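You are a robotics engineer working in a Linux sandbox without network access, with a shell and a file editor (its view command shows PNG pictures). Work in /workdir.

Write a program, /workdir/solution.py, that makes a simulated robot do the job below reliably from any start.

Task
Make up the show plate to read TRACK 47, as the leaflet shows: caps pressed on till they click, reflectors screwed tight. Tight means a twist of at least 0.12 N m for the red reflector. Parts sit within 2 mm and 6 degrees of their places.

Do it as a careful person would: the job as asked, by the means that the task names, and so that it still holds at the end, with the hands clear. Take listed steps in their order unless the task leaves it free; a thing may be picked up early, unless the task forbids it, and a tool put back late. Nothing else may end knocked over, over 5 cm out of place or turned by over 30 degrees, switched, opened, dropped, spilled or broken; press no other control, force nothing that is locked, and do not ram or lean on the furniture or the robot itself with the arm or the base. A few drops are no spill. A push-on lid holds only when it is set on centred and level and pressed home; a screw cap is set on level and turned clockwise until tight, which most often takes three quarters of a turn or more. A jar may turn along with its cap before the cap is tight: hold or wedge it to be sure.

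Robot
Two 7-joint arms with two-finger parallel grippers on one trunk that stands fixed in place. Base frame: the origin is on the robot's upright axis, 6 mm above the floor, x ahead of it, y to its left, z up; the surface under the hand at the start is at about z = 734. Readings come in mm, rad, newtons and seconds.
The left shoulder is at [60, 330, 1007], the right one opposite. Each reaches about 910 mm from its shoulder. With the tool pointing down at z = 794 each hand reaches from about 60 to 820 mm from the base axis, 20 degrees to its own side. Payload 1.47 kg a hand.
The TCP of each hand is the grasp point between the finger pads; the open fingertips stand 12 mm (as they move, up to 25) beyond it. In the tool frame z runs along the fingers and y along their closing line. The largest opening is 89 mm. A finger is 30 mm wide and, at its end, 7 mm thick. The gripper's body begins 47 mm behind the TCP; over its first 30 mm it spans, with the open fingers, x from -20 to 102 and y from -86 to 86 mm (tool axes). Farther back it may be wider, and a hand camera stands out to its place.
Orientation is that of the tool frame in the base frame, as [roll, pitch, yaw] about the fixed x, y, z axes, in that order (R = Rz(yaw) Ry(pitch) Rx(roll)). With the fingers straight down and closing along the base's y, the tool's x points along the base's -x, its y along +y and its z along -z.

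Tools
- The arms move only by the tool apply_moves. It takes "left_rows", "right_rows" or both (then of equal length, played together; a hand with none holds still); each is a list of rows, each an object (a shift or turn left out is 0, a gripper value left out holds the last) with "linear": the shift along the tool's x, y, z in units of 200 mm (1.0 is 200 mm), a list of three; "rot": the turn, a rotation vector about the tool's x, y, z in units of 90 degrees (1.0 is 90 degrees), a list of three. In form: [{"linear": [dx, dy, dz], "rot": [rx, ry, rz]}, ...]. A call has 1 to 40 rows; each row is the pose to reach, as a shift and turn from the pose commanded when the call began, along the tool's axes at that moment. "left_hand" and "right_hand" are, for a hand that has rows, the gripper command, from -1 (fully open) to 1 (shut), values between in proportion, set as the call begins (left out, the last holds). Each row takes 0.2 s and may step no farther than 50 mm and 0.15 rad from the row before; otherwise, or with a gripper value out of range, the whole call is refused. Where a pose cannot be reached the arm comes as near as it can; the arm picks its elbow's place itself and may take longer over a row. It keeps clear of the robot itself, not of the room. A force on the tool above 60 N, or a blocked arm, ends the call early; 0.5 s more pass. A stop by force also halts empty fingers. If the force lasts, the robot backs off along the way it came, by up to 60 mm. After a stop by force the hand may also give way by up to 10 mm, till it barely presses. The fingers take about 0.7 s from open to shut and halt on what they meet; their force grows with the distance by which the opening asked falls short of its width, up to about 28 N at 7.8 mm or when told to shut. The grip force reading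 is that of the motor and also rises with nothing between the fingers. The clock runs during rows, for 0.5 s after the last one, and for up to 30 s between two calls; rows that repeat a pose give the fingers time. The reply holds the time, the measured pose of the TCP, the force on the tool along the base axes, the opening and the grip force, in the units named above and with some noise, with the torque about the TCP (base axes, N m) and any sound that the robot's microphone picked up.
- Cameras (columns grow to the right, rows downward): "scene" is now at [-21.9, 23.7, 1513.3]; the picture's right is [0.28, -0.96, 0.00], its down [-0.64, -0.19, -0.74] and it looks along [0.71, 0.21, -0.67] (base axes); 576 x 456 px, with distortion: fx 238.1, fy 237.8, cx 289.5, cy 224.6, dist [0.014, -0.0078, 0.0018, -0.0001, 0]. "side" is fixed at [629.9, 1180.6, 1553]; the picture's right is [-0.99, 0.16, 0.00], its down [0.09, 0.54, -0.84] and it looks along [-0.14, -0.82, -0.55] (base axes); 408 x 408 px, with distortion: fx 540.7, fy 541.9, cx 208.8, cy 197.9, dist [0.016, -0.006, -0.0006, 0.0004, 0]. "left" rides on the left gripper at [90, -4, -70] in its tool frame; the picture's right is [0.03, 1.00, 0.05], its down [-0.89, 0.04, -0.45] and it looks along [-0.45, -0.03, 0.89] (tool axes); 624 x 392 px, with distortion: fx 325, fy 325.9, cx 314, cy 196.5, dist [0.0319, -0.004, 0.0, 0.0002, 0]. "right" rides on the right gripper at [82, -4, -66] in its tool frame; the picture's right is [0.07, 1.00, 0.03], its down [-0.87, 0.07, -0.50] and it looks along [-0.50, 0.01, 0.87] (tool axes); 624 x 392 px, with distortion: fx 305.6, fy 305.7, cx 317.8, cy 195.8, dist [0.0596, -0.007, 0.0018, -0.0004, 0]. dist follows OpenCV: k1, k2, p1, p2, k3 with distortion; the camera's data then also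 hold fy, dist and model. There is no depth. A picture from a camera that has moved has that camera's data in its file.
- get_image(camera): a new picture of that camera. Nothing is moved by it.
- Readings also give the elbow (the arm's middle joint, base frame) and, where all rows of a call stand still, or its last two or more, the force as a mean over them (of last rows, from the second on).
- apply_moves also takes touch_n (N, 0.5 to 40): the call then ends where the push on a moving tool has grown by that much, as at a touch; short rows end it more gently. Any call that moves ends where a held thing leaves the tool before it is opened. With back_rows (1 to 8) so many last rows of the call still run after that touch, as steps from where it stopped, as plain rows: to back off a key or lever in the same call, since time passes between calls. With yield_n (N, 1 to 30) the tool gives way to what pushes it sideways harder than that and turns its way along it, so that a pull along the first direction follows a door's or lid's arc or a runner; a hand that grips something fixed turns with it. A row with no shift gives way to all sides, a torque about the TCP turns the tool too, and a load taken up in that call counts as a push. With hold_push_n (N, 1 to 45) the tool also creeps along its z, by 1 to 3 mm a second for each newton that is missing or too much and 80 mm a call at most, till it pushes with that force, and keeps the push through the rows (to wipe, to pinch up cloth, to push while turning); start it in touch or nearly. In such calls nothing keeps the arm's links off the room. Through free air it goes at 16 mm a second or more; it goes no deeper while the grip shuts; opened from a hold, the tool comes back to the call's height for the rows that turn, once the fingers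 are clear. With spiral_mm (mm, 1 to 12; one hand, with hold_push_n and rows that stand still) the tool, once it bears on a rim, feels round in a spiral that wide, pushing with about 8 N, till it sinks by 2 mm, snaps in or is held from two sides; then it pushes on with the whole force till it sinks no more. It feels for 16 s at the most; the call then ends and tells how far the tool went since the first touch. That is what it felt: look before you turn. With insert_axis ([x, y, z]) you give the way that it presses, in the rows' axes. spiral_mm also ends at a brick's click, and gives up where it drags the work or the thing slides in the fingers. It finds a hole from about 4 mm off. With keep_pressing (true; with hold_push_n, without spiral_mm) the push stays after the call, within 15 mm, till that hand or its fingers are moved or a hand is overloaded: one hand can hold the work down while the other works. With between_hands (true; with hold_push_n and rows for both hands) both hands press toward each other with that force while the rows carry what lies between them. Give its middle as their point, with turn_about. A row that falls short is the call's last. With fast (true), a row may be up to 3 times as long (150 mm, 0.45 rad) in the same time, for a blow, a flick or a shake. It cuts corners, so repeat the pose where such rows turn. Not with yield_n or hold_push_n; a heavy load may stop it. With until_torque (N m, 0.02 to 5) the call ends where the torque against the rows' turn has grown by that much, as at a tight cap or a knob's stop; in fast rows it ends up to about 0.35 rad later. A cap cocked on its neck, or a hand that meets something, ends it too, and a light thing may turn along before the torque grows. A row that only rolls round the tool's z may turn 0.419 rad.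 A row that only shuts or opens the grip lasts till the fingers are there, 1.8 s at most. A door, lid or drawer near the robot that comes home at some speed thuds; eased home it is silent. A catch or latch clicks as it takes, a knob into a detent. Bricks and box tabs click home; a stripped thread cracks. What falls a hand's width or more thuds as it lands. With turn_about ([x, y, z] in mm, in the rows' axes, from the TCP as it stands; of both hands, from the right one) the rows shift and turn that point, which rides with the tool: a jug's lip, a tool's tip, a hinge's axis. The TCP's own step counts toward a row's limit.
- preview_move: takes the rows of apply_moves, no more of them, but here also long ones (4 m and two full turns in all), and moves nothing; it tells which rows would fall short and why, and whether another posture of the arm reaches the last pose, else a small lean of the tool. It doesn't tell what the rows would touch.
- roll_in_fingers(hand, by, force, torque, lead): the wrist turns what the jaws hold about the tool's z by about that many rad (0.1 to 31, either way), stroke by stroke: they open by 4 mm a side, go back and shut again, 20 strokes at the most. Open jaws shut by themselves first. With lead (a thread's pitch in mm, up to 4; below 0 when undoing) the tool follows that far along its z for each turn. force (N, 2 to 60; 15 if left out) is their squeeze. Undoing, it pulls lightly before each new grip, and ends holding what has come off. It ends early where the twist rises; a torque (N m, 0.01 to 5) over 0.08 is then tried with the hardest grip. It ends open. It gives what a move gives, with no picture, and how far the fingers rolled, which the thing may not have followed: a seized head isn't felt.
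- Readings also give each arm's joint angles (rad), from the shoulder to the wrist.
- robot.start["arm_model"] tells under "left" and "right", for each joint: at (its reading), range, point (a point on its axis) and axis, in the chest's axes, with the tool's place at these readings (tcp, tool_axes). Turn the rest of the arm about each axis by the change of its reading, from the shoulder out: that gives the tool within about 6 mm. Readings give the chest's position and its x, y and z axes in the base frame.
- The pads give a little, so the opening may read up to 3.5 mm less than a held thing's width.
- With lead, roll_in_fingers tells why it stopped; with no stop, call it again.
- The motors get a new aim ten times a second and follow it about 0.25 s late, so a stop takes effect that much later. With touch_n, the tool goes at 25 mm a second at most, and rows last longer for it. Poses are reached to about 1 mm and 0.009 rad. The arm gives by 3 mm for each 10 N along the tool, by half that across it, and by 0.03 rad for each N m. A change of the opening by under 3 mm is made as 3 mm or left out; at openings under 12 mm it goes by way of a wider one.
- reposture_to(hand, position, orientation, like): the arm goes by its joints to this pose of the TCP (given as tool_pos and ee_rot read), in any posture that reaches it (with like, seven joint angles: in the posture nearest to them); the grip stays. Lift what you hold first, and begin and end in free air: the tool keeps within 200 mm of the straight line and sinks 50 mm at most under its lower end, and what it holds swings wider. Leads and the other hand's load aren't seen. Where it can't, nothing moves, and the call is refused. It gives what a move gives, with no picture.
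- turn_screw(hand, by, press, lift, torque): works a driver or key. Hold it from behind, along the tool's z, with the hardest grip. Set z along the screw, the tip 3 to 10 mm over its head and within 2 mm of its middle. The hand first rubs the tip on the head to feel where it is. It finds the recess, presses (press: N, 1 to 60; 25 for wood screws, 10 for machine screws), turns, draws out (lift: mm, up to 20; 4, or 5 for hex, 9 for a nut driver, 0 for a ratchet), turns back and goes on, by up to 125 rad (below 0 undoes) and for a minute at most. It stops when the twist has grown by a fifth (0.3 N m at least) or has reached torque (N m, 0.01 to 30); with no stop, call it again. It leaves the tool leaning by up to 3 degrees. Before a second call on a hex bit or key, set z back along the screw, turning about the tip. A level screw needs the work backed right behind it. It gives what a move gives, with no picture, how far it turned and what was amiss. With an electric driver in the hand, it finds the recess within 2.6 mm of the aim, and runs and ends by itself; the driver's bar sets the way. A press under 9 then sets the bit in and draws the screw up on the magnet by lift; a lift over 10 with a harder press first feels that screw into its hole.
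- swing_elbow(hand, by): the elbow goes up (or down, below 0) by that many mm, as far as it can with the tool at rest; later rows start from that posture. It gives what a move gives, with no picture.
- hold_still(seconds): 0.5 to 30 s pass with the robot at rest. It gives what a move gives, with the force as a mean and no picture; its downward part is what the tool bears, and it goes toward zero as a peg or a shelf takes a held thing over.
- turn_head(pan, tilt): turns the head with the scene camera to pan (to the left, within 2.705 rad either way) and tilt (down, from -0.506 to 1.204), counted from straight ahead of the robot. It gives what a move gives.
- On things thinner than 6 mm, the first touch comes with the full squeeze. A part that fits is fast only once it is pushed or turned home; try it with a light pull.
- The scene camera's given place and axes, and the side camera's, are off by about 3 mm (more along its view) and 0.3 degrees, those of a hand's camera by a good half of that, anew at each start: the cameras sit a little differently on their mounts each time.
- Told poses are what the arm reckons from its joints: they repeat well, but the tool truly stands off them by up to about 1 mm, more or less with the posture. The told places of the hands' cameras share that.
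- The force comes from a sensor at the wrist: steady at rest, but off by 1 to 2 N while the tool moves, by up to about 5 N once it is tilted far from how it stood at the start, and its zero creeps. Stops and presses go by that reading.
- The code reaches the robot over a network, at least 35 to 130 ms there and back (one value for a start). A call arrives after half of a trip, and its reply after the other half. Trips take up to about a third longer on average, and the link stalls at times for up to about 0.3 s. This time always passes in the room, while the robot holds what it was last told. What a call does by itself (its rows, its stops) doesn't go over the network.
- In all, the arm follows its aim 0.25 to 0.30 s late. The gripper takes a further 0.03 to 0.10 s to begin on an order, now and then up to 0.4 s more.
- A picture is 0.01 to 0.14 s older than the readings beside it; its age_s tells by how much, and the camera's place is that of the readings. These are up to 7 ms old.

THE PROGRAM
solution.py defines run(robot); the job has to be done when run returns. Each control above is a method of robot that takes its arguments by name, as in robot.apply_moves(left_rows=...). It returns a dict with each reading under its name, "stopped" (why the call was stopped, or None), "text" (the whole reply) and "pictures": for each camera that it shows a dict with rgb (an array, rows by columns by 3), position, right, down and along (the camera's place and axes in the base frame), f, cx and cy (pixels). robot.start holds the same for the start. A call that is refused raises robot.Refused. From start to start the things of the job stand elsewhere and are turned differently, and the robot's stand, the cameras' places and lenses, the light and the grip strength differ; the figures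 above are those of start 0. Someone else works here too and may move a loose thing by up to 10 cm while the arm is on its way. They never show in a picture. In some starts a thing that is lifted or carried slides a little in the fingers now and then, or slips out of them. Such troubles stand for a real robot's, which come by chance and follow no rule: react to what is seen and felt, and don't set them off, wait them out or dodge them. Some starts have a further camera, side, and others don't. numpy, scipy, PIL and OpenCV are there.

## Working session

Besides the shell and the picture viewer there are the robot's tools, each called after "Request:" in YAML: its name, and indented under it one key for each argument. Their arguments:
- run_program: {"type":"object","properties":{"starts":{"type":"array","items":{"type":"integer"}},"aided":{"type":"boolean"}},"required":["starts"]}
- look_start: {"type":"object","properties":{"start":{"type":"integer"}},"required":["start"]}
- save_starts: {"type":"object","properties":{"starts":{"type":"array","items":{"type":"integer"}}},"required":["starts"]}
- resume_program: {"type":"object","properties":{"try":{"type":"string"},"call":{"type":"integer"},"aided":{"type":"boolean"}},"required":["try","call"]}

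Start 0 reads:
time_s: 0.0
left_tool_pos: [460.5, 270.5, 1009.9]
left_ee_rot: [-3.138, 0.004, -3.14]
left_force: [0.0, 0.0, 0.0]
left_ft_torque: [0.0, 0.0, 0.0]
left_grip_width: 88.7
left_finger_force: 0.0
left_joint angles: [1.569, -0.738, -1.096, 2.129, -0.648, 1.435, -2.436]
left_elbow: [106.0, 510.2, 1240.0]
right_tool_pos: [594.8, -248.8, 981.3]
right_ee_rot: [-3.14, 0.0, 3.141]
right_force: [0.0, 0.0, 0.0]
right_ft_torque: [0.0, 0.0, 0.0]
right_grip_width: 88.7
right_finger_force: 0.1
right_joint angles: [-0.377, 0.271, 0.599, 1.71, -0.164, 1.21, -2.878]
right_elbow: [182.9, -347.0, 1278.1]
chest position: [-0.1, -0.3, 1007.0]
chest axes: [[1.0, 0.0, 0.0], [0.0, 1.0, 0.0], [0.0, 0.0, 1.0]]
head pan, tilt: [0.288, 0.735]
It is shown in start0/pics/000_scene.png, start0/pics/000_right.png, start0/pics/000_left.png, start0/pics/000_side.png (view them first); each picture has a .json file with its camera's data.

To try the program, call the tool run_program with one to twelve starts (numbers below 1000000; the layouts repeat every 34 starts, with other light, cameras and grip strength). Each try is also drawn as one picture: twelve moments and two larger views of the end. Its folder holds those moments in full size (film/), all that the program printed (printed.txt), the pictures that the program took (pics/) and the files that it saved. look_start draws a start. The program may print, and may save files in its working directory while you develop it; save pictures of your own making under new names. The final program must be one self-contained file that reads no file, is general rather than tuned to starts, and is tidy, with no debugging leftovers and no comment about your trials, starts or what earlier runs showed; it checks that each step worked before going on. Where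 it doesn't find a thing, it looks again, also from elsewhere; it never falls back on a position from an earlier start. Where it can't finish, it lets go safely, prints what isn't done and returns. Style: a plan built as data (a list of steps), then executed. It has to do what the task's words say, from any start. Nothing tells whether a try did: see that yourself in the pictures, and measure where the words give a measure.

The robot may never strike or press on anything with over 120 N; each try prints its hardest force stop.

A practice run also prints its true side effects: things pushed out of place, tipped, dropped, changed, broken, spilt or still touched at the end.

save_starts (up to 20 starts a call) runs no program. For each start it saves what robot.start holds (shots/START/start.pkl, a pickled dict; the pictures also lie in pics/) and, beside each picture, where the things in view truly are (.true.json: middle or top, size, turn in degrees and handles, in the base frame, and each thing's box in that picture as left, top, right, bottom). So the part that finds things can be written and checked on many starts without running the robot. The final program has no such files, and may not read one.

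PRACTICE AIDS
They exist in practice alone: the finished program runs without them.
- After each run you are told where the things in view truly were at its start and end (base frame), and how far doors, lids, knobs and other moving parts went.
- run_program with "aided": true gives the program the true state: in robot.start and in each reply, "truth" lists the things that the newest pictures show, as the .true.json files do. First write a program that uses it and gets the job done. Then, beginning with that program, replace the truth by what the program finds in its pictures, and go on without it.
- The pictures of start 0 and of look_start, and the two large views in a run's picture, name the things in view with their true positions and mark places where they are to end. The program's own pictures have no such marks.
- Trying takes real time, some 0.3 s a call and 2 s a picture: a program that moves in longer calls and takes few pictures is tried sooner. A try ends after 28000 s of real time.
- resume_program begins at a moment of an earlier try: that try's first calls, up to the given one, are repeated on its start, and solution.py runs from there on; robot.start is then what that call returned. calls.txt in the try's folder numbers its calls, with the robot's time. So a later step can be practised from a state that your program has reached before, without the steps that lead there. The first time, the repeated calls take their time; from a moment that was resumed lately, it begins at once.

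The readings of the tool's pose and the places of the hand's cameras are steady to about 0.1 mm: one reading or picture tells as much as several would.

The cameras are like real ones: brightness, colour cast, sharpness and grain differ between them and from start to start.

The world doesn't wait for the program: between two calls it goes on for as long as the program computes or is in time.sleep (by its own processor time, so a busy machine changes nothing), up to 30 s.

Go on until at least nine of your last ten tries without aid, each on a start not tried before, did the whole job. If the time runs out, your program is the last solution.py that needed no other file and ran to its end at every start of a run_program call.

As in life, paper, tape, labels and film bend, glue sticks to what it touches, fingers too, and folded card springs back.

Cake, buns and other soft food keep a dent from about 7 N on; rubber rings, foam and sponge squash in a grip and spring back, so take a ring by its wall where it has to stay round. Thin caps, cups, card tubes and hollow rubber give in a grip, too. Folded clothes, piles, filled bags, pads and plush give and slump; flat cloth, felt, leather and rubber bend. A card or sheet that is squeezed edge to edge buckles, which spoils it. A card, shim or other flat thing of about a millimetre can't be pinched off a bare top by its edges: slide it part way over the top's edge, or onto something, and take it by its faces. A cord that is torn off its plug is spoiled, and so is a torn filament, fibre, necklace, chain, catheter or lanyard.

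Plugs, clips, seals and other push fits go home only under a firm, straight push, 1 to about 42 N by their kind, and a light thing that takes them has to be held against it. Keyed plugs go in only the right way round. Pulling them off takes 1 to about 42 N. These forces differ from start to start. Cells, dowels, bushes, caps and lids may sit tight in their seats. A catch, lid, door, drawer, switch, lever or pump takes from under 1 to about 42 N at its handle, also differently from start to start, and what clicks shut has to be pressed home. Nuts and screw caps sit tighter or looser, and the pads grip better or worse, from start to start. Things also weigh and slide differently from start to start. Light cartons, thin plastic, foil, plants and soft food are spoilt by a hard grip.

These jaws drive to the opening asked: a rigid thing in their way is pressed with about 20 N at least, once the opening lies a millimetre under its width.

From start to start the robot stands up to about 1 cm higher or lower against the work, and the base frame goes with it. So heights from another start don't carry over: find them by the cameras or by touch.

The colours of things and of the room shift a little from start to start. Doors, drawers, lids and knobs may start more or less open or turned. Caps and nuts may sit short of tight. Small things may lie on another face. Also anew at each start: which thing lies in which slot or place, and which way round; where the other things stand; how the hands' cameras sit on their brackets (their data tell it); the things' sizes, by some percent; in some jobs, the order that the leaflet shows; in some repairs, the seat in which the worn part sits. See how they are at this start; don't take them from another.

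```bash
cd /workdir; ls -laR . | head -50; for f in start0/pics/*.json; do echo $f; cat $f; echo; done; nproc; free -g; python3 -c "import cv2, numpy, scipy; print(cv2.__version__, numpy.__version__, scipy.__version__)"
```

```text
.:
total 16
drwxr-xr-x  4 agent agent 4096 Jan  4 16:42 .
drwxr-xr-x 22 root  root  4096 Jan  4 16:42 ..
drwxr-xr-x  2 agent agent 4096 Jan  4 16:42 pics
drwxr-xr-x  3 agent agent 4096 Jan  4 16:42 start0

./pics:
total 8
drwxr-xr-x 2 agent agent 4096 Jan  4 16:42 .
drwxr-xr-x 4 agent agent 4096 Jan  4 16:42 ..

./start0:
total 12
drwxr-xr-x 3 agent agent 4096 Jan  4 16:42 .
drwxr-xr-x 4 agent agent 4096 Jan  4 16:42 ..
drwxr-xr-x 2 agent agent 4096 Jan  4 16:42 pics

./start0/pics:
total 1280
drwxr-xr-x 2 agent agent   4096 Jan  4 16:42 .
drwxr-xr-x 3 agent agent   4096 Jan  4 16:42 ..
-rw-r--r-- 1 agent agent    270 Jan  1  1970 000_left.json
-rw-r--r-- 1 agent agent 331575 Jan  1  1970 000_left.png
-rw-r--r-- 1 agent agent    275 Jan  1  1970 000_right.json
-rw-r--r-- 1 agent agent 287491 Jan  1  1970 000_right.png
-rw-r--r-- 1 agent agent    270 Jan  1  1970 000_scene.json
-rw-r--r-- 1 agent agent 407711 Jan  1  1970 000_scene.png
-rw-r--r-- 1 agent agent    273 Jan  1  1970 000_side.json
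-rw-r--r-- 1 agent agent 250559 Jan  1  1970 000_side.png
start0/pics/000_left.json
{"position": [368.4, 265.6, 1080.7], "right": [-0.0265, 0.9983, -0.0515], "down": [0.8902, 0.0469, 0.4531], "along": [0.4548, -0.0339, -0.89], "f": 325.0, "cx": 314.0, "cy": 196.5, "fy": 325.9, "dist": [0.0319, -0.004, 0.0, 0.0002, 0], "model": "radial", "age_s": 0.045}
start0/pics/000_right.json
{"position": [512.5, -253.0, 1047.6], "right": [-0.0692, 0.9971, -0.0304], "down": [0.8654, 0.0752, 0.4954], "along": [0.4963, 0.008, -0.8681], "f": 305.6, "cx": 317.8, "cy": 195.8, "fy": 305.7, "dist": [0.0596, -0.007, 0.0018, -0.0004, 0], "model": "radial", "age_s": 0.041}
start0/pics/000_scene.json
{"position": [-21.9, 23.7, 1513.3], "right": [0.2835, -0.959, 0.0], "down": [-0.6424, -0.1899, -0.7425], "along": [0.712, 0.2105, -0.6699], "f": 238.1, "cx": 289.5, "cy": 224.6, "fy": 237.8, "dist": [0.014, -0.0078, 0.0018, -0.0001, 0], "model": "radial", "age_s": 0.04}
start0/pics/000_side.json
{"position": [629.9, 1180.6, 1553.0], "right": [-0.9868, 0.1618, 0.0], "down": [0.0889, 0.542, -0.8357], "along": [-0.1352, -0.8247, -0.5492], "f": 540.7, "cx": 208.8, "cy": 197.9, "fy": 541.9, "dist": [0.016, -0.006, -0.0006, 0.0004, 0], "model": "radial", "age_s": 0.029}
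2
               total        used        free      shared  buff/cache   available
Mem:               3           0           3           0           0           3
Swap:              0           0           0
4.12.0 2.3.5 1.16.1
```

View /workdir/start0/pics/000_scene.png

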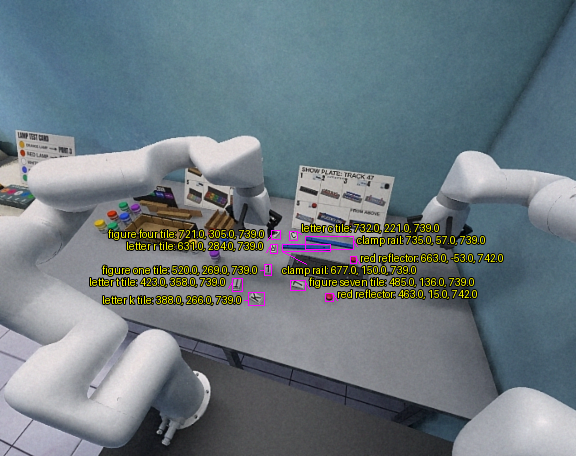

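View /workdir/start0/pics/000_right.png

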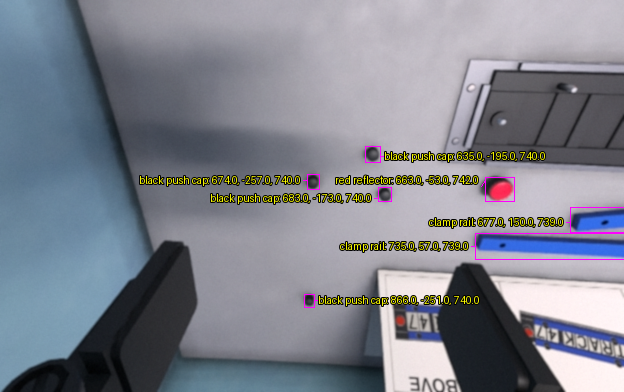

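View /workdir/start0/pics/000_left.png

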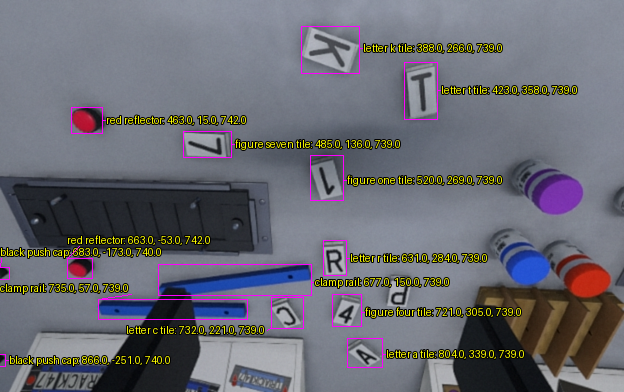

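View /workdir/start0/pics/000_side.png

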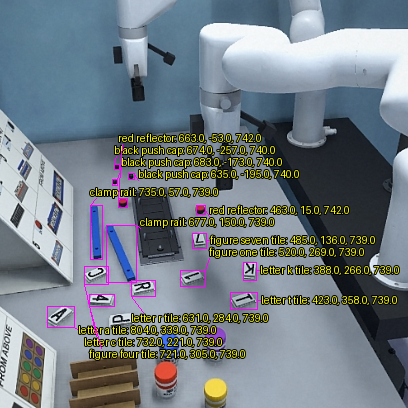

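Request:
save_starts:
  starts: [0,1,2,3,4,5,6,7,8,9,10,11,12,13,14,15,16,17,18,19]

```text
shots/0: start.pkl, pics/000_scene.true.json, pics/000_right.true.json, pics/000_left.true.json, pics/000_side.true.json
shots/1: start.pkl, pics/000_scene.true.json, pics/000_right.true.json, pics/000_left.true.json, pics/000_side.true.json
shots/2: start.pkl, pics/000_scene.true.json, pics/000_right.true.json, pics/000_left.true.json, pics/000_side.true.json
shots/3: start.pkl, pics/000_scene.true.json, pics/000_right.true.json, pics/000_left.true.json, pics/000_side.true.json
shots/4: start.pkl, pics/000_scene.true.json, pics/000_right.true.json, pics/000_left.true.json, pics/000_side.true.json
shots/5: start.pkl, pics/000_scene.true.json, pics/000_right.true.json, pics/000_left.true.json, pics/000_side.true.json
shots/6: start.pkl, pics/000_scene.true.json, pics/000_right.true.json, pics/000_left.true.json, pics/000_side.true.json
shots/7: start.pkl, pics/000_scene.true.json, pics/000_right.true.json, pics/000_left.true.json, pics/000_side.true.json
shots/8: start.pkl, pics/000_scene.true.json, pics/000_right.true.json, pics/000_left.true.json, pics/000_side.true.json
shots/9: start.pkl, pics/000_scene.true.json, pics/000_right.true.json, pics/000_left.true.json, pics/000_side.true.json
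shots/10: start.pkl, pics/000_scene.true.json, pics/000_right.true.json, pics/000_left.true.json, pics/000_side.true.json
shots/11: start.pkl, pics/000_scene.true.json, pics/000_right.true.json, pics/000_left.true.json, pics/000_side.true.json
shots/12: start.pkl, pics/000_scene.true.json, pics/000_right.true.json, pics/000_left.true.json, pics/000_side.true.json
shots/13: start.pkl, pics/000_scene.true.json, pics/000_right.true.json, pics/000_left.true.json, pics/000_side.true.json
shots/14: start.pkl, pics/000_scene.true.json, pics/000_right.true.json, pics/000_left.true.json, pics/000_side.true.json
shots/15: start.pkl, pics/000_scene.true.json, pics/000_right.true.json, pics/000_left.true.json, pics/000_side.true.json
shots/16: start.pkl, pics/000_scene.true.json, pics/000_right.true.json, pics/000_left.true.json, pics/000_side.true.json
shots/17: start.pkl, pics/000_scene.true.json, pics/000_right.true.json, pics/000_left.true.json, pics/000_side.true.json
shots/18: start.pkl, pics/000_scene.true.json, pics/000_right.true.json, pics/000_left.true.json, pics/000_side.true.json
shots/19: start.pkl, pics/000_scene.true.json, pics/000_right.true.json, pics/000_left.true.json, pics/000_side.true.json
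```

Request:
look_start:
  start: 1

```text
time_s: 0.0
left_tool_pos: [414.6, 205.3, 1061.6]
left_ee_rot: [3.14, -0.001, 3.142]
left_force: [0.0, 0.0, 0.0]
left_ft_torque: [0.0, 0.0, 0.0]
left_grip_width: 88.8
left_finger_force: 0.1
left_joint angles: [1.623, -0.719, -0.915, 2.08, -0.548, 1.555, -2.283]
left_elbow: [110.2, 496.0, 1249.1]
right_tool_pos: [450.2, -107.1, 1002.1]
right_ee_rot: [3.142, 0.0, -3.14]
right_force: [0.0, 0.0, 0.0]
right_ft_torque: [0.0, 0.0, 0.0]
right_grip_width: 88.8
right_finger_force: 0.0
right_joint angles: [0.538, -0.087, -0.017, 2.037, -0.002, 1.192, -2.621]
right_elbow: [82.9, -316.9, 1303.0]
chest position: [0.0, 0.1, 1007.0]
chest axes: [[1.0, 0.0004, 0.0], [-0.0004, 1.0, 0.0], [0.0, 0.0, 1.0]]
head pan, tilt: [0.021, 0.923]
pictures: runs/002_start1/pics/000_scene.png, runs/002_start1/pics/000_right.png, runs/002_start1/pics/000_left.png, runs/002_start1/pics/000_side.png
```

```bash
cd /workdir; ls -R shots/0; cat shots/0/pics/000_left.true.json; echo; cat shots/0/pics/000_scene.true.json; python3 -c "
import pickle
d=pickle.load(open('shots/0/start.pkl','rb'))
for k,v in d.items():
    if k!='pictures': print(k,repr(v))
for k,v in d['pictures'].items(): print(k,{a:(b if a!='rgb' else b.shape) for a,b in v.items()})
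"
```

```text
shots/0:
pics
start.pkl

shots/0/pics:
000_left.json
000_left.png
000_left.true.json
000_right.json
000_right.png
000_right.true.json
000_scene.json
000_scene.png
000_scene.true.json
000_side.json
000_side.png
000_side.true.json
{"time_s": 0.0, "things": [{"name": "letter t tile", "centre": [423.0, 358.0, 739.0], "size": [26.0, 50.0, 10.0], "yaw": 104.0, "tilt": 0, "foot_top_z": [734.0, 744.0], "box": [404, 62, 437, 119]}, {"name": "letter r tile", "centre": [631.0, 284.0, 739.0], "size": [26.0, 50.0, 10.0], "yaw": 98.0, "tilt": 0, "foot_top_z": [734.0, 744.0], "box": [323, 240, 346, 275]}, {"name": "letter a tile", "centre": [804.0, 339.0, 739.0], "size": [26.0, 50.0, 10.0], "yaw": 137.0, "tilt": 0, "foot_top_z": [734.0, 744.0], "box": [347, 338, 382, 367]}, {"name": "letter c tile", "centre": [732.0, 221.0, 739.0], "size": [26.0, 50.0, 10.0], "yaw": -62.0, "tilt": 0, "foot_top_z": [734.0, 744.0], "box": [271, 297, 303, 328]}, {"name": "letter k tile", "centre": [388.0, 266.0, 739.0], "size": [26.0, 50.0, 10.0], "yaw": -17.0, "tilt": 0, "foot_top_z": [734.0, 744.0], "box": [301, 26, 359, 73]}, {"name": "figure four tile", "centre": [721.0, 305.0, 739.0], "size": [26.0, 50.0, 10.0], "yaw": 77.0, "tilt": 0, "foot_top_z": [734.0, 744.0], "box": [332, 294, 361, 326]}, {"name": "figure seven tile", "centre": [485.0, 136.0, 739.0], "size": [26.0, 50.0, 10.0], "yaw": 0.0, "tilt": 0, "foot_top_z": [734.0, 744.0], "box": [183, 131, 231, 157]}, {"name": "clamp rail", "centre": [677.0, 150.0, 739.0], "size": [210.0, 18.0, 11.0], "yaw": -77.0, "tilt": 0, "foot_top_z": [734.0, 745.0], "box": [158, 264, 311, 295]}, {"name": "clamp rail", "centre": [735.0, 57.0, 739.0], "size": [210.0, 18.0, 11.0], "yaw": -87.0, "tilt": 0, "foot_top_z": [734.0, 745.0], "box": [98, 299,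 247, 319]}, {"name": "black push cap", "centre": [635.0, -195.0, 740.0], "size": [14.0, 14.0, 12.0], "yaw": -51.0, "tilt": 0, "foot_top_z": [734.0, 746.0]}, {"name": "black push cap", "centre": [683.0, -173.0, 740.0], "size": [14.0, 14.0, 12.0], "yaw": 31.0, "tilt": 0, "foot_top_z": [734.0, 746.0], "box": [-7, 267, 9, 279]}, {"name": "black push cap", "centre": [866.0, -251.0, 740.0], "size": [14.0, 14.0, 12.0], "yaw": -6.0, "tilt": 0, "foot_top_z": [734.0, 746.0], "box": [-8, 354, 5, 366]}, {"name": "black push cap", "centre": [674.0, -257.0, 740.0], "size": [14.0, 14.0, 12.0], "yaw": -107.0, "tilt": 0, "foot_top_z": [734.0, 746.0]}, {"name": "red reflector", "centre": [463.0, 15.0, 742.0], "size": [25.0, 25.0, 18.0], "yaw": 4.0, "tilt": 0, "foot_top_z": [734.0, 751.0], "box": [71, 107, 102, 133]}, {"name": "red reflector", "centre": [663.0, -53.0, 742.0], "size": [25.0, 25.0, 18.0], "yaw": 92.0, "tilt": 0, "foot_top_z": [734.0, 751.0], "box": [67, 258, 92, 278]}, {"name": "figure one tile", "centre": [520.0, 269.0, 739.0], "size": [26.0, 50.0, 10.0], "yaw": -72.0, "tilt": 0, "foot_top_z": [734.0, 744.0], "box": [310, 155, 343, 200]}]}
{"time_s": 0.0, "things": [{"name": "letter t tile", "centre": [423.0, 358.0, 739.0], "size": [26.0, 50.0, 10.0], "yaw": 104.0, "tilt": 0, "foot_top_z": [734.0, 744.0], "box": [232, 278, 242, 291]}, {"name": "letter r tile", "centre": [631.0, 284.0, 739.0], "size": [26.0, 50.0, 10.0], "yaw": 98.0, "tilt": 0, "foot_top_z": [734.0, 744.0], "box": [270, 244, 277, 253]}, {"name": "letter a tile", "centre": [804.0, 339.0, 739.0], "size": [26.0, 50.0, 10.0], "yaw": 137.0, "tilt": 0, "foot_top_z": [734.0, 744.0]}, {"name": "letter c tile", "centre": [732.0, 221.0, 739.0], "size": [26.0, 50.0, 10.0], "yaw": -62.0, "tilt": 0, "foot_top_z": [734.0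, 744.0], "box": [289, 231, 297, 240]}, {"name": "letter k tile", "centre": [388.0, 266.0, 739.0], "size": [26.0, 50.0, 10.0], "yaw": -17.0, "tilt": 0, "foot_top_z": [734.0, 744.0], "box": [248, 292, 264, 305]}, {"name": "figure four tile", "centre": [721.0, 305.0, 739.0], "size": [26.0, 50.0, 10.0], "yaw": 77.0, "tilt": 0, "foot_top_z": [734.0, 744.0], "box": [271, 230, 280, 239]}, {"name": "figure seven tile", "centre": [485.0, 136.0, 739.0], "size": [26.0, 50.0, 10.0], "yaw": 0.0, "tilt": 0, "foot_top_z": [734.0, 744.0], "box": [290, 280, 305, 290]}, {"name": "clamp rail", "centre": [677.0, 150.0, 739.0], "size": [210.0, 18.0, 11.0], "yaw": -77.0, "tilt": 0, "foot_top_z": [734.0, 745.0], "box": [282, 244, 330, 251]}, {"name": "clamp rail", "centre": [735.0, 57.0, 739.0], "size": [210.0, 18.0, 11.0], "yaw": -87.0, "tilt": 0, "foot_top_z": [734.0, 745.0], "box": [305, 236, 353, 249]}, {"name": "black push cap", "centre": [635.0, -195.0, 740.0], "size": [14.0, 14.0, 12.0], "yaw": -51.0, "tilt": 0, "foot_top_z": [734.0, 746.0]}, {"name": "black push cap", "centre": [683.0, -173.0, 740.0], "size": [14.0, 14.0, 12.0], "yaw": 31.0, "tilt": 0, "foot_top_z": [734.0, 746.0]}, {"name": "black push cap", "centre": [866.0, -251.0, 740.0], "size": [14.0, 14.0, 12.0], "yaw": -6.0, "tilt": 0, "foot_top_z": [734.0, 746.0]}, {"name": "black push cap", "centre": [674.0, -257.0, 740.0], "size": [14.0, 14.0, 12.0], "yaw": -107.0, "tilt": 0, "foot_top_z": [734.0, 746.0]}, {"name": "red reflector", "centre": [463.0, 15.0, 742.0], "size": [25.0, 25.0, 18.0], "yaw": 4.0, "tilt": 0, "foot_top_z": [734.0, 751.0], "box": [325, 293, 333, 301]}, {"name": "red reflector", "centre": [663.0, -53.0, 742.0], "size": [25.0, 25.0, 18.0], "yaw": 92.0, "tilt": 0, "foot_top_z": [734.0, 751.0], "box": [350,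 256, 356, 263]}, {"name": "figure one tile", "centre": [520.0, 269.0, 739.0], "size": [26.0, 50.0, 10.0], "yaw": -72.0, "tilt": 0, "foot_top_z": [734.0, 744.0], "box": [264, 264, 271, 275]}]}stopped None
text 'time_s: 0.0\nleft_tool_pos: [460.5, 270.5, 1009.9]\nleft_ee_rot: [-3.138, 0.004, -3.14]\nleft_force: [0.0, 0.0, 0.0]\nleft_ft_torque: [0.0, 0.0, 0.0]\nleft_grip_width: 88.7\nleft_finger_force: 0.0\nleft_joint angles: [1.569, -0.738, -1.096, 2.129, -0.648, 1.435, -2.436]\nleft_elbow: [106.0, 510.2, 1240.0]\nright_tool_pos: [594.8, -248.8, 981.3]\nright_ee_rot: [-3.14, 0.0, 3.141]\nright_force: [0.0, 0.0, 0.0]\nright_ft_torque: [0.0, 0.0, 0.0]\nright_grip_width: 88.7\nright_finger_force: 0.1\nright_joint angles: [-0.377, 0.271, 0.599, 1.71, -0.164, 1.21, -2.878]\nright_elbow: [182.9, -347.0, 1278.1]\nchest position: [-0.1, -0.3, 1007.0]\nchest axes: [[1.0, 0.0, 0.0], [0.0, 1.0, 0.0], [0.0, 0.0, 1.0]]\nhead pan, tilt: [0.288, 0.735]'
time_s 0.0
left_tool_pos [460.5, 270.5, 1009.9]
left_ee_rot [-3.138, 0.004, -3.14]
left_force [0.0, 0.0, 0.0]
left_ft_torque [0.0, 0.0, 0.0]
left_grip_width 88.7
left_finger_force 0.0
left_joint angles [1.569, -0.738, -1.096, 2.129, -0.648, 1.435, -2.436]
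left_elbow [106.0, 510.2, 1240.0]
right_tool_pos [594.8, -248.8, 981.3]
right_ee_rot [-3.14, 0.0, 3.141]
right_force [0.0, 0.0, 0.0]
right_ft_torque [0.0, 0.0, 0.0]
right_grip_width 88.7
right_finger_force 0.1
right_joint angles [-0.377, 0.271, 0.599, 1.71, -0.164, 1.21, -2.878]
right_elbow [182.9, -347.0, 1278.1]
chest position [-0.1, -0.3, 1007.0]
chest axes [[1.0, 0.0, 0.0], [0.0, 1.0, 0.0], [0.0, 0.0, 1.0]]
head pan, tilt [0.288, 0.735]
arm_model {'left': {'at': [1.56853, -0.73862, -1.09694, 2.12878, -0.64787, 1.43431, -2.43735], 'range': [[-3.05433, 3.05433], [-2.02458, 2.05949], [-3.05433, 3.05433], [-0.05236, 3.15905], [-3.05433, 3.05433], [-1.65806, 3.10669], [-3.05433, 3.05433]], 'point': [[60.0, 330.0, 0.0], [60.0, 330.0, 0.0], [59.6, 527.3, 216.6], [106.3, 509.7, 232.8], [401.8, 320.6, 249.2], [401.8, 320.6, 249.2], [460.1, 271.1, 152.6]], 'axis': [[0.0, 0.0, -1.0], [1.0, 0.0022, 0.0], [0.0015, -0.6733, -0.7393], [0.4549, 0.6589, -0.5991], [-0.7562, 0.6411, 0.1309], [0.6466, 0.7629, -0.001], [-0.0034, 0.0042, 1.0]], 'slides': [False, False, False, False, False, False, False], 'tcp': [460.6, 270.4, 2.8], 'tool_axes': [[-1.0, -0.0012, -0.0034], [-0.0012, 1.0, -0.0042], [0.0034, -0.0042, -1.0]]}, 'right': {'at': [-0.37664, 0.27122, 0.59917, 1.71095, -0.16389, 1.20934, -2.8784], 'range': [[-3.05433, 3.05433], [-2.02458, 2.05949], [-3.05433, 3.05433], [-0.05236, 3.15905], [-3.05433, 3.05433], [-1.65806, 3.10669], [-3.05433, 3.05433]], 'point': [[60.0, -330.0, 0.0], [60.0, -330.0, 0.0], [133.0, -358.9, 282.3], [182.7, -346.7, 270.7], [521.4, -268.5, 221.1], [521.4, -268.5, 221.1], [594.8, -248.8, 124.1]], 'axis': [[0.0, 0.0, 1.0], [0.3679, 0.9299, 0.0], [0.2492, -0.0986, 0.9634], [-0.2015, 0.9678, 0.1511], [0.9032, 0.2433, -0.3537], [-0.2606, 0.9654, -0.0015], [0.0003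, -0.0015, -1.0]], 'slides': [False, False, False, False, False, False, False], 'tcp': [594.9, -249.0, -25.7], 'tool_axes': [[-1.0, -0.0005, -0.0003], [-0.0005, 1.0, -0.0015], [0.0003, -0.0015, -1.0]]}}
scene {'position': array([ -21.9,   23.7, 1513.3]), 'right': array([ 0.2835, -0.959 ,  0.    ]), 'down': array([-0.6424, -0.1899, -0.7425]), 'along': array([ 0.712 ,  0.2105, -0.6699]), 'f': 238.1, 'cx': 289.5, 'cy': 224.6, 'fy': 237.8, 'dist': array([ 0.014 , -0.0078,  0.0018, -0.0001,  0.    ]), 'model': 'radial', 'age_s': 0.04, 'rgb': (456, 576, 3)}
right {'position': array([ 512.5, -253. , 1047.6]), 'right': array([-0.0692,  0.9971, -0.0304]), 'down': array([0.8654, 0.0752, 0.4954]), 'along': array([ 0.4963,  0.008 , -0.8681]), 'f': 305.6, 'cx': 317.8, 'cy': 195.8, 'fy': 305.7, 'dist': array([ 0.0596, -0.007 ,  0.0018, -0.0004,  0.    ]), 'model': 'radial', 'age_s': 0.041, 'rgb': (392, 624, 3)}
left {'position': array([ 368.4,  265.6, 1080.7]), 'right': array([-0.0265,  0.9983, -0.0515]), 'down': array([0.8902, 0.0469, 0.4531]), 'along': array([ 0.4548, -0.0339, -0.89  ]), 'f': 325.0, 'cx': 314.0, 'cy': 196.5, 'fy': 325.9, 'dist': array([ 0.0319, -0.004 ,  0.    ,  0.0002,  0.    ]), 'model': 'radial', 'age_s': 0.045, 'rgb': (392, 624, 3)}
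side {'position': array([ 629.9, 1180.6, 1553. ]), 'right': array([-0.9868,  0.1618,  0.    ]), 'down': array([ 0.0889,  0.542 , -0.8357]), 'along': array([-0.1352, -0.8247, -0.5492]), 'f': 540.7, 'cx': 208.8, 'cy': 197.9, 'fy': 541.9, 'dist': array([ 0.016 , -0.006 , -0.0006,  0.0004,  0.    ]), 'model': 'radial', 'age_s': 0.029, 'rgb': (408, 408, 3)}
```

View /workdir/runs/002_start1/pics/000_scene.png

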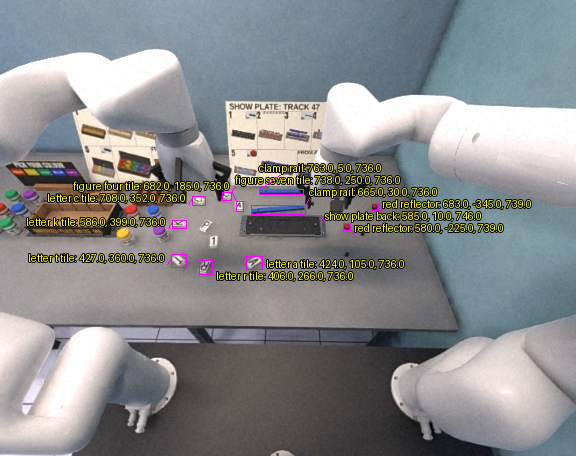

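Request:
save_starts:
  starts: [20,21,22,23,24,25,26,27,28,29,30,31,32,33]

```text
shots/20: start.pkl, pics/000_scene.true.json, pics/000_right.true.json, pics/000_left.true.json, pics/000_side.true.json
shots/21: start.pkl, pics/000_scene.true.json, pics/000_right.true.json, pics/000_left.true.json, pics/000_side.true.json
shots/22: start.pkl, pics/000_scene.true.json, pics/000_right.true.json, pics/000_left.true.json, pics/000_side.true.json
shots/23: start.pkl, pics/000_scene.true.json, pics/000_right.true.json, pics/000_left.true.json, pics/000_side.true.json
shots/24: start.pkl, pics/000_scene.true.json, pics/000_right.true.json, pics/000_left.true.json, pics/000_side.true.json
shots/25: start.pkl, pics/000_scene.true.json, pics/000_right.true.json, pics/000_left.true.json, pics/000_side.true.json
shots/26: start.pkl, pics/000_scene.true.json, pics/000_right.true.json, pics/000_left.true.json, pics/000_side.true.json
shots/27: start.pkl, pics/000_scene.true.json, pics/000_right.true.json, pics/000_left.true.json, pics/000_side.true.json
shots/28: start.pkl, pics/000_scene.true.json, pics/000_right.true.json, pics/000_left.true.json, pics/000_side.true.json
shots/29: start.pkl, pics/000_scene.true.json, pics/000_right.true.json, pics/000_left.true.json, pics/000_side.true.json
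shots/30: start.pkl, pics/000_scene.true.json, pics/000_right.true.json, pics/000_left.true.json, pics/000_side.true.json
shots/31: start.pkl, pics/000_scene.true.json, pics/000_right.true.json, pics/000_left.true.json, pics/000_side.true.json
shots/32: start.pkl, pics/000_scene.true.json, pics/000_right.true.json, pics/000_left.true.json, pics/000_side.true.json
shots/33: start.pkl, pics/000_scene.true.json, pics/000_right.true.json, pics/000_left.true.json, pics/000_side.true.json
```

```bash
cd /workdir; mkdir -p dev; cat > dev/summ.py <<'E'
import json,glob,pickle
def truth(s):
    T={}
    for f in glob.glob(f'shots/{s}/pics/*.true.json'):
        d=json.load(open(f))
        for k in d:
            if k not in('time_s','things'): print('extra',k,d[k])
        for t in d['things']:
            T[(t['name'],tuple(t.get('centre',t.get('top',[]))))]=t
    return T
if __name__=='__main__':
  names={}
  for s in range(34):
    T=truth(s)
    for k,t in T.items(): names.setdefault(k[0],[]).append((s,t))
  for n,l in names.items():
    import numpy as np
    c=np.array([t['centre'] for s,t in l]); sz=np.array([t['size'] for s,t in l])
    print(n,len(l),c.min(0),c.max(0),sz.min(0),sz.max(0),set(t['tilt'] for s,t in l), set(k for s,t in l for k in t))
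  for s,t in names['show plate back']: print(s,t)
E
python3 dev/summ.py
```

```text
letter t tile 34 [317. -84. 736.] [872. 436. 754.] [24. 46. 10.] [26. 50. 10.] {0} {'name', 'foot_top_z', 'centre', 'yaw', 'size', 'box', 'tilt'}
letter r tile 34 [ 339. -141.  736.] [830. 472. 754.] [24. 46. 10.] [26. 50. 10.] {0} {'name', 'foot_top_z', 'centre', 'yaw', 'size', 'box', 'tilt'}
letter a tile 34 [399. -49. 736.] [858. 430. 754.] [24. 46. 10.] [26. 50. 10.] {0} {'name', 'foot_top_z', 'centre', 'yaw', 'size', 'box', 'tilt'}
letter c tile 34 [335. -93. 736.] [876. 444. 754.] [24. 46. 10.] [26. 50. 10.] {0} {'name', 'foot_top_z', 'centre', 'yaw', 'size', 'box', 'tilt'}
letter k tile 34 [ 319. -138.  736.] [868. 452. 754.] [24. 46. 10.] [26. 50. 10.] {0} {'name', 'foot_top_z', 'centre', 'yaw', 'size', 'box', 'tilt'}
figure four tile 34 [ 372. -174.  736.] [861. 424. 754.] [24. 46. 10.] [26. 50. 10.] {0} {'name', 'foot_top_z', 'centre', 'yaw', 'size', 'box', 'tilt'}
figure seven tile 34 [365. -92. 736.] [859. 437. 754.] [24. 46. 10.] [26. 50. 10.] {0} {'name', 'foot_top_z', 'centre', 'yaw', 'size', 'box', 'tilt'}
clamp rail 68 [ 389. -522.  736.] [829. 260. 754.] [196.  17.  10.] [212.  18.  11.] {0} {'name', 'foot_top_z', 'centre', 'yaw', 'size', 'box', 'tilt'}
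black push cap 134 [ 347. -495.  736.] [866. 151. 755.] [13. 13. 12.] [14. 14. 12.] {0} {'name', 'foot_top_z', 'centre', 'yaw', 'size', 'box', 'tilt'}
red reflector 68 [ 370. -473.  739.] [780.  67. 757.] [23. 23. 16.] [25. 25. 18.] {0} {'name', 'foot_top_z', 'centre', 'yaw', 'size', 'box', 'tilt'}
figure one tile 25 [479. 120. 736.] [643. 321. 754.] [24. 46. 10.] [26. 50. 10.] {0} {'name', 'foot_top_z', 'centre', 'yaw', 'size', 'box', 'tilt'}
show plate back 7 [ 572. -177.  746.] [653.  40. 764.] [268.  84.  25.] [279.  88.  26.] {0} {'name', 'foot_top_z', 'centre', 'yaw', 'size', 'box', 'tilt'}
purple bolt pot 2 [505. 393. 768.] [534. 506. 774.] [39. 39. 57.] [41. 41. 62.] {0} {'name', 'foot_top_z', 'centre', 'yaw', 'size', 'box', 'tilt'}
letter p tile 1 [587. 324. 736.] [587. 324. 736.] [24. 47. 10.] [24. 47. 10.] {0} {'name', 'foot_top_z', 'centre', 'yaw', 'size', 'box', 'tilt'}
gold bolt pot 1 [605. 490. 774.] [605. 490. 774.] [40. 40. 54.] [40. 40. 54.] {0} {'name', 'foot_top_z', 'centre', 'yaw', 'size', 'box', 'tilt'}
1 {'name': 'show plate back', 'centre': [585.0, 10.0, 746.0], 'size': [274.0, 86.0, 25.0], 'yaw': -90.0, 'tilt': 0, 'foot_top_z': [733.0, 759.0], 'box': [52, 194, 262, 256]}
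2 {'name': 'show plate back', 'centre': [572.0, 40.0, 757.0], 'size': [272.0, 85.0, 25.0], 'yaw': -88.0, 'tilt': 0, 'foot_top_z': [744.0, 770.0], 'box': [45, 216, 257, 286]}
3 {'name': 'show plate back', 'centre': [575.0, -29.0, 753.0], 'size': [279.0, 88.0, 26.0], 'yaw': -87.0, 'tilt': 0, 'foot_top_z': [740.0, 766.0], 'box': [-14, 165, 226, 242]}
6 {'name': 'show plate back', 'centre': [653.0, 26.0, 762.0], 'size': [276.0, 87.0, 26.0], 'yaw': -89.0, 'tilt': 0, 'foot_top_z': [749.0, 775.0], 'box': [44, 246, 255, 305]}
12 {'name': 'show plate back', 'centre': [607.0, -56.0, 762.0], 'size': [277.0, 87.0, 26.0], 'yaw': -85.0, 'tilt': 0, 'foot_top_z': [749.0, 775.0]}
23 {'name': 'show plate back', 'centre': [629.0, -76.0, 764.0], 'size': [268.0, 84.0, 25.0], 'yaw': -94.0, 'tilt': 0, 'foot_top_z': [752.0, 776.0], 'box': [50, 223, 294, 304]}
28 {'name': 'show plate back', 'centre': [610.0, -177.0, 752.0], 'size': [274.0, 86.0, 25.0], 'yaw': -85.0, 'tilt': 0, 'foot_top_z': [739.0, 765.0], 'box': [-5, 222, 206, 281]}
```

```bash
cd /workdir; cat > dev/mont.py <<'E'
import sys,cv2,numpy as np
def mont(ims,cols,scale=1.0):
    ims=[cv2.resize(i,None,fx=scale,fy=scale,interpolation=cv2.INTER_CUBIC if scale>1 else cv2.INTER_AREA) for i in ims]
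    h=max(i.shape[0] for i in ims); w=max(i.shape[1] for i in ims)
    rows=(len(ims)+cols-1)//cols
    out=np.zeros((rows*h,cols*w,3),np.uint8)
    for k,i in enumerate(ims):
        if i.ndim==2: i=cv2.cvtColor(i,cv2.COLOR_GRAY2BGR)
        out[k//cols*h:k//cols*h+i.shape[0],k%cols*w:k%cols*w+i.shape[1]]=i
    return out
if __name__=='__main__':
    out,cols,scale=sys.argv[1],int(sys.argv[2]),float(sys.argv[3])
    cv2.imwrite(out,mont([cv2.imread(f) for f in sys.argv[4:]],cols,scale))
E
python3 dev/mont.py dev/m1.png 3 1 shots/{2,3,4,5,6,7,8,9,10}/pics/000_scene.png
```

```text
(no output)
```

View /workdir/dev/m1.png

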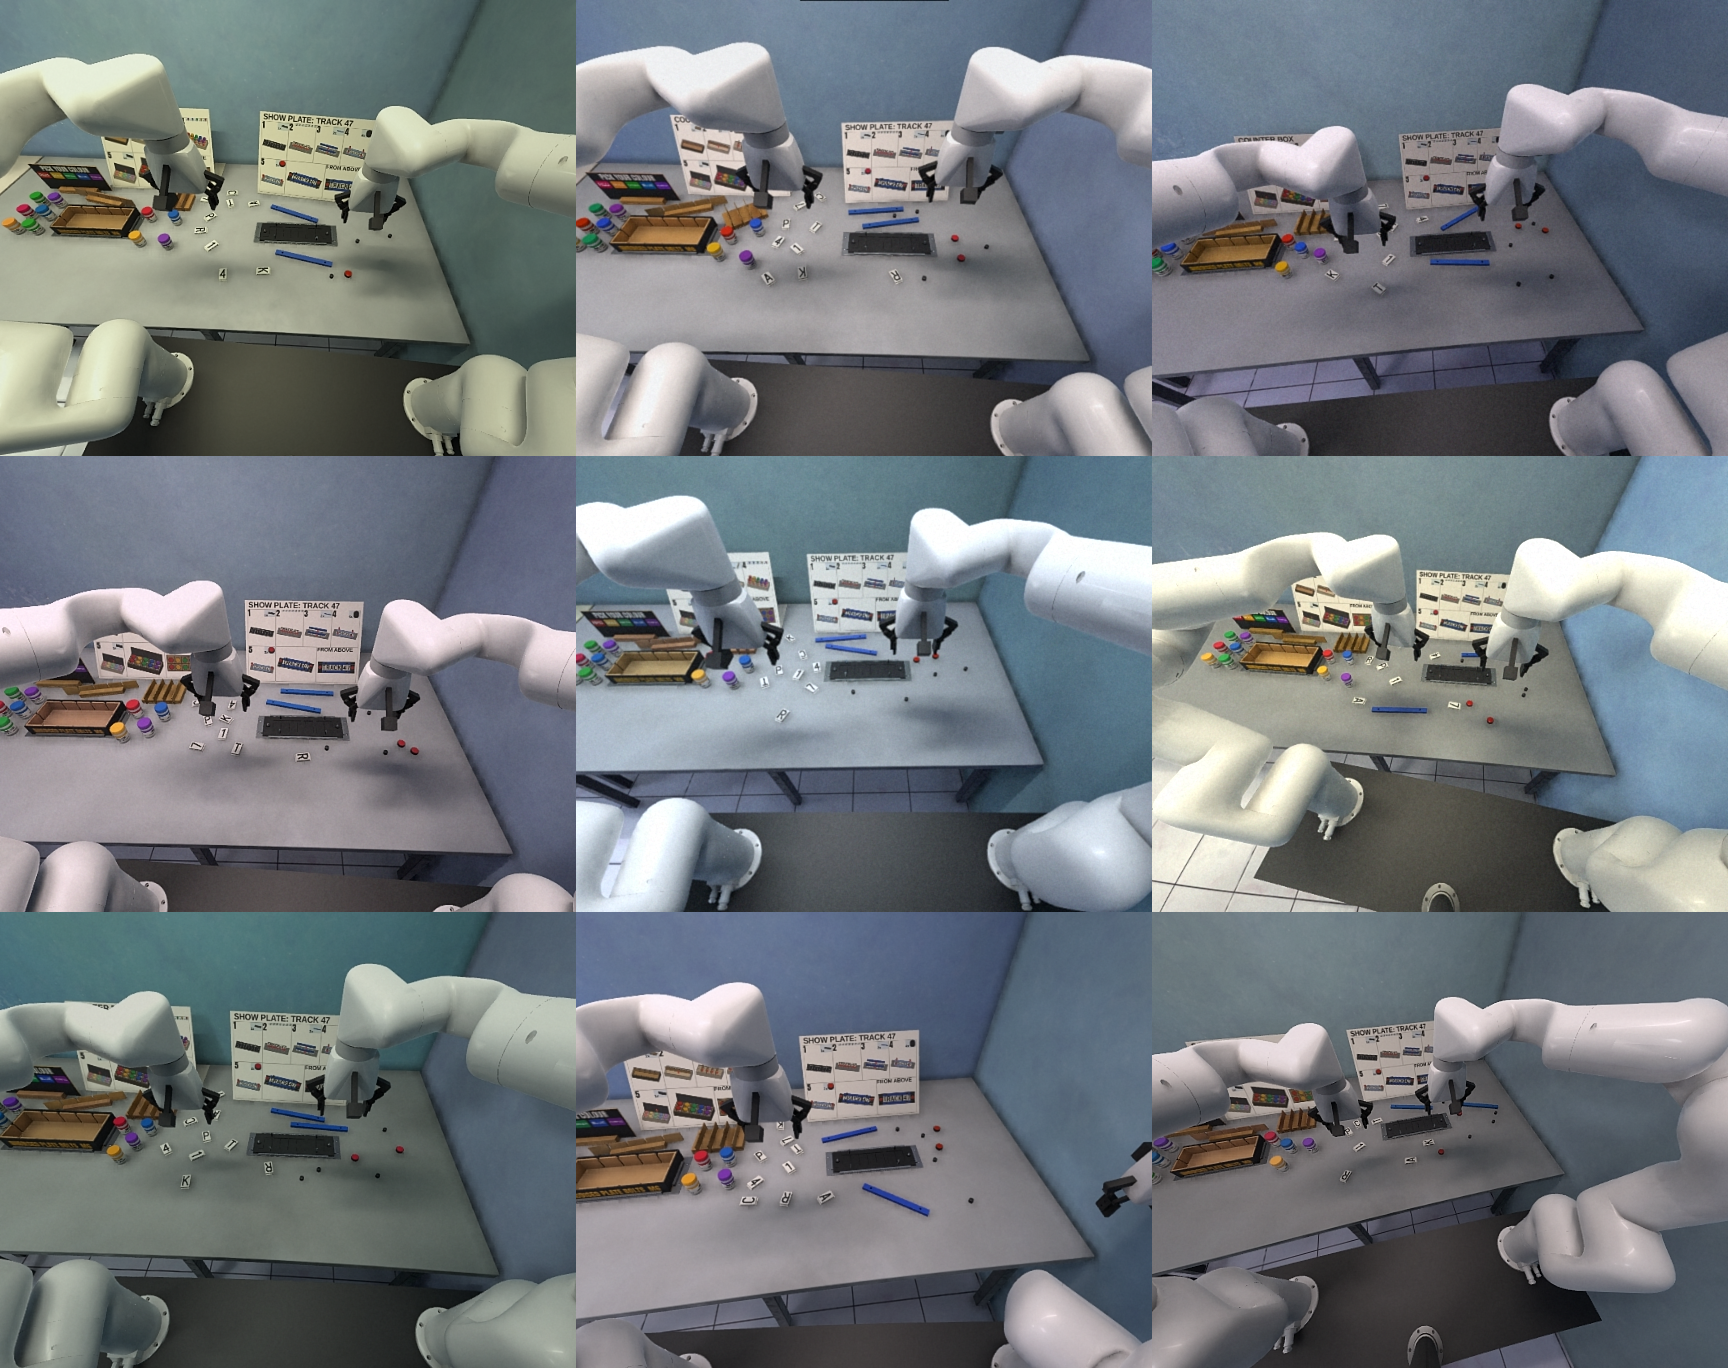

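```bash
cd /workdir; cat > dev/lib0.py <<'E'
import numpy as np, cv2, pickle, math
from scipy.spatial.transform import Rotation as Rot

def down(yaw=0.0, pitch=0.0):
    return Rot.from_euler('z', yaw).as_matrix() @ Rot.from_euler('y', -pitch).as_matrix() @ np.diag([-1., 1., -1.])

class Bot:
    def __init__(s, robot):
        s.r = robot; s.last = robot.start; s.n = 0
    def pose(s, h):
        return np.array(s.last[h+'_tool_pos'], float), Rot.from_euler('xyz', s.last[h+'_ee_rot']).as_matrix()
    def call(s, name, **kw):
        rep = getattr(s.r, name)(**kw)
        if 'left_tool_pos' in rep: s.last = rep
        return rep
    def move(s, h, p=None, R=None, grip=None, step=45., extra=0, **kw):
        p0, R0 = s.pose(h)
        p = p0 if p is None else np.array(p, float); R = R0 if R is None else R
        d = R0.T @ (p-p0); rv = Rot.from_matrix(R0.T @ R).as_rotvec()
        n = max(1, int(math.ceil(max(np.linalg.norm(d)/step, np.linalg.norm(rv)/0.14))))
        rows = [dict(linear=(d*k/n/200).tolist(), rot=(rv*k/n/(np.pi/2)).tolist()) for k in range(1, n+1)]
        rows += [rows[-1]]*extra
        kw[h+'_rows'] = rows
        if grip is not None: kw[h+'_hand'] = grip
        return s.call('apply_moves', **kw)
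    def snap(s, cam, name):
        rep = s.call('get_image', camera=cam)
        pickle.dump(rep, open(name+'.pkl', 'wb'))
        return rep
E
cat dev/lib0.py - > solution.py <<'E'
def run(robot):
    b=Bot(robot)
    print(robot.start.get('truth'))
    r=b.move('right',[450,-350,1000],down())
    print(r.keys()); print(r['text']); print(r['pictures'].keys())
    r=b.move('left',[700,30,1000],down(0,0.6)); print(r['text'])
    r=b.snap('left','a'); print(r.keys(), r['text'])
    for y in (110,-60):
      for z in (1010,900):
        r=b.move('left',[830 if z>950 else 800,y,z],down(0,0.7)); print(r['text'])
        b.snap('left','a')
    b.move('left',[600,10,950],down())
    b.move('left',[590,10,860],down()); r=b.snap('left','p0'); print(r['truth'])
    b.move('left',[600,90,810],down()); b.snap('left','p1')
    b.move('left',[600,-70,810],down()); b.snap('left','p2')
    b.move('left',[540,90,810],down(0,0.4)); b.snap('left','p3')
    b.move('left',[540,90,900],down(0,0));
    b.move('left',[450,330,1000],down(0,0));
    b.move('right',[590,-225,810],down(0,0)); b.snap('right','r0')
    b.move('right',[540,-225,800],down(0,0.6)); b.snap('right','r1')
E
```

```text
(no output)
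```

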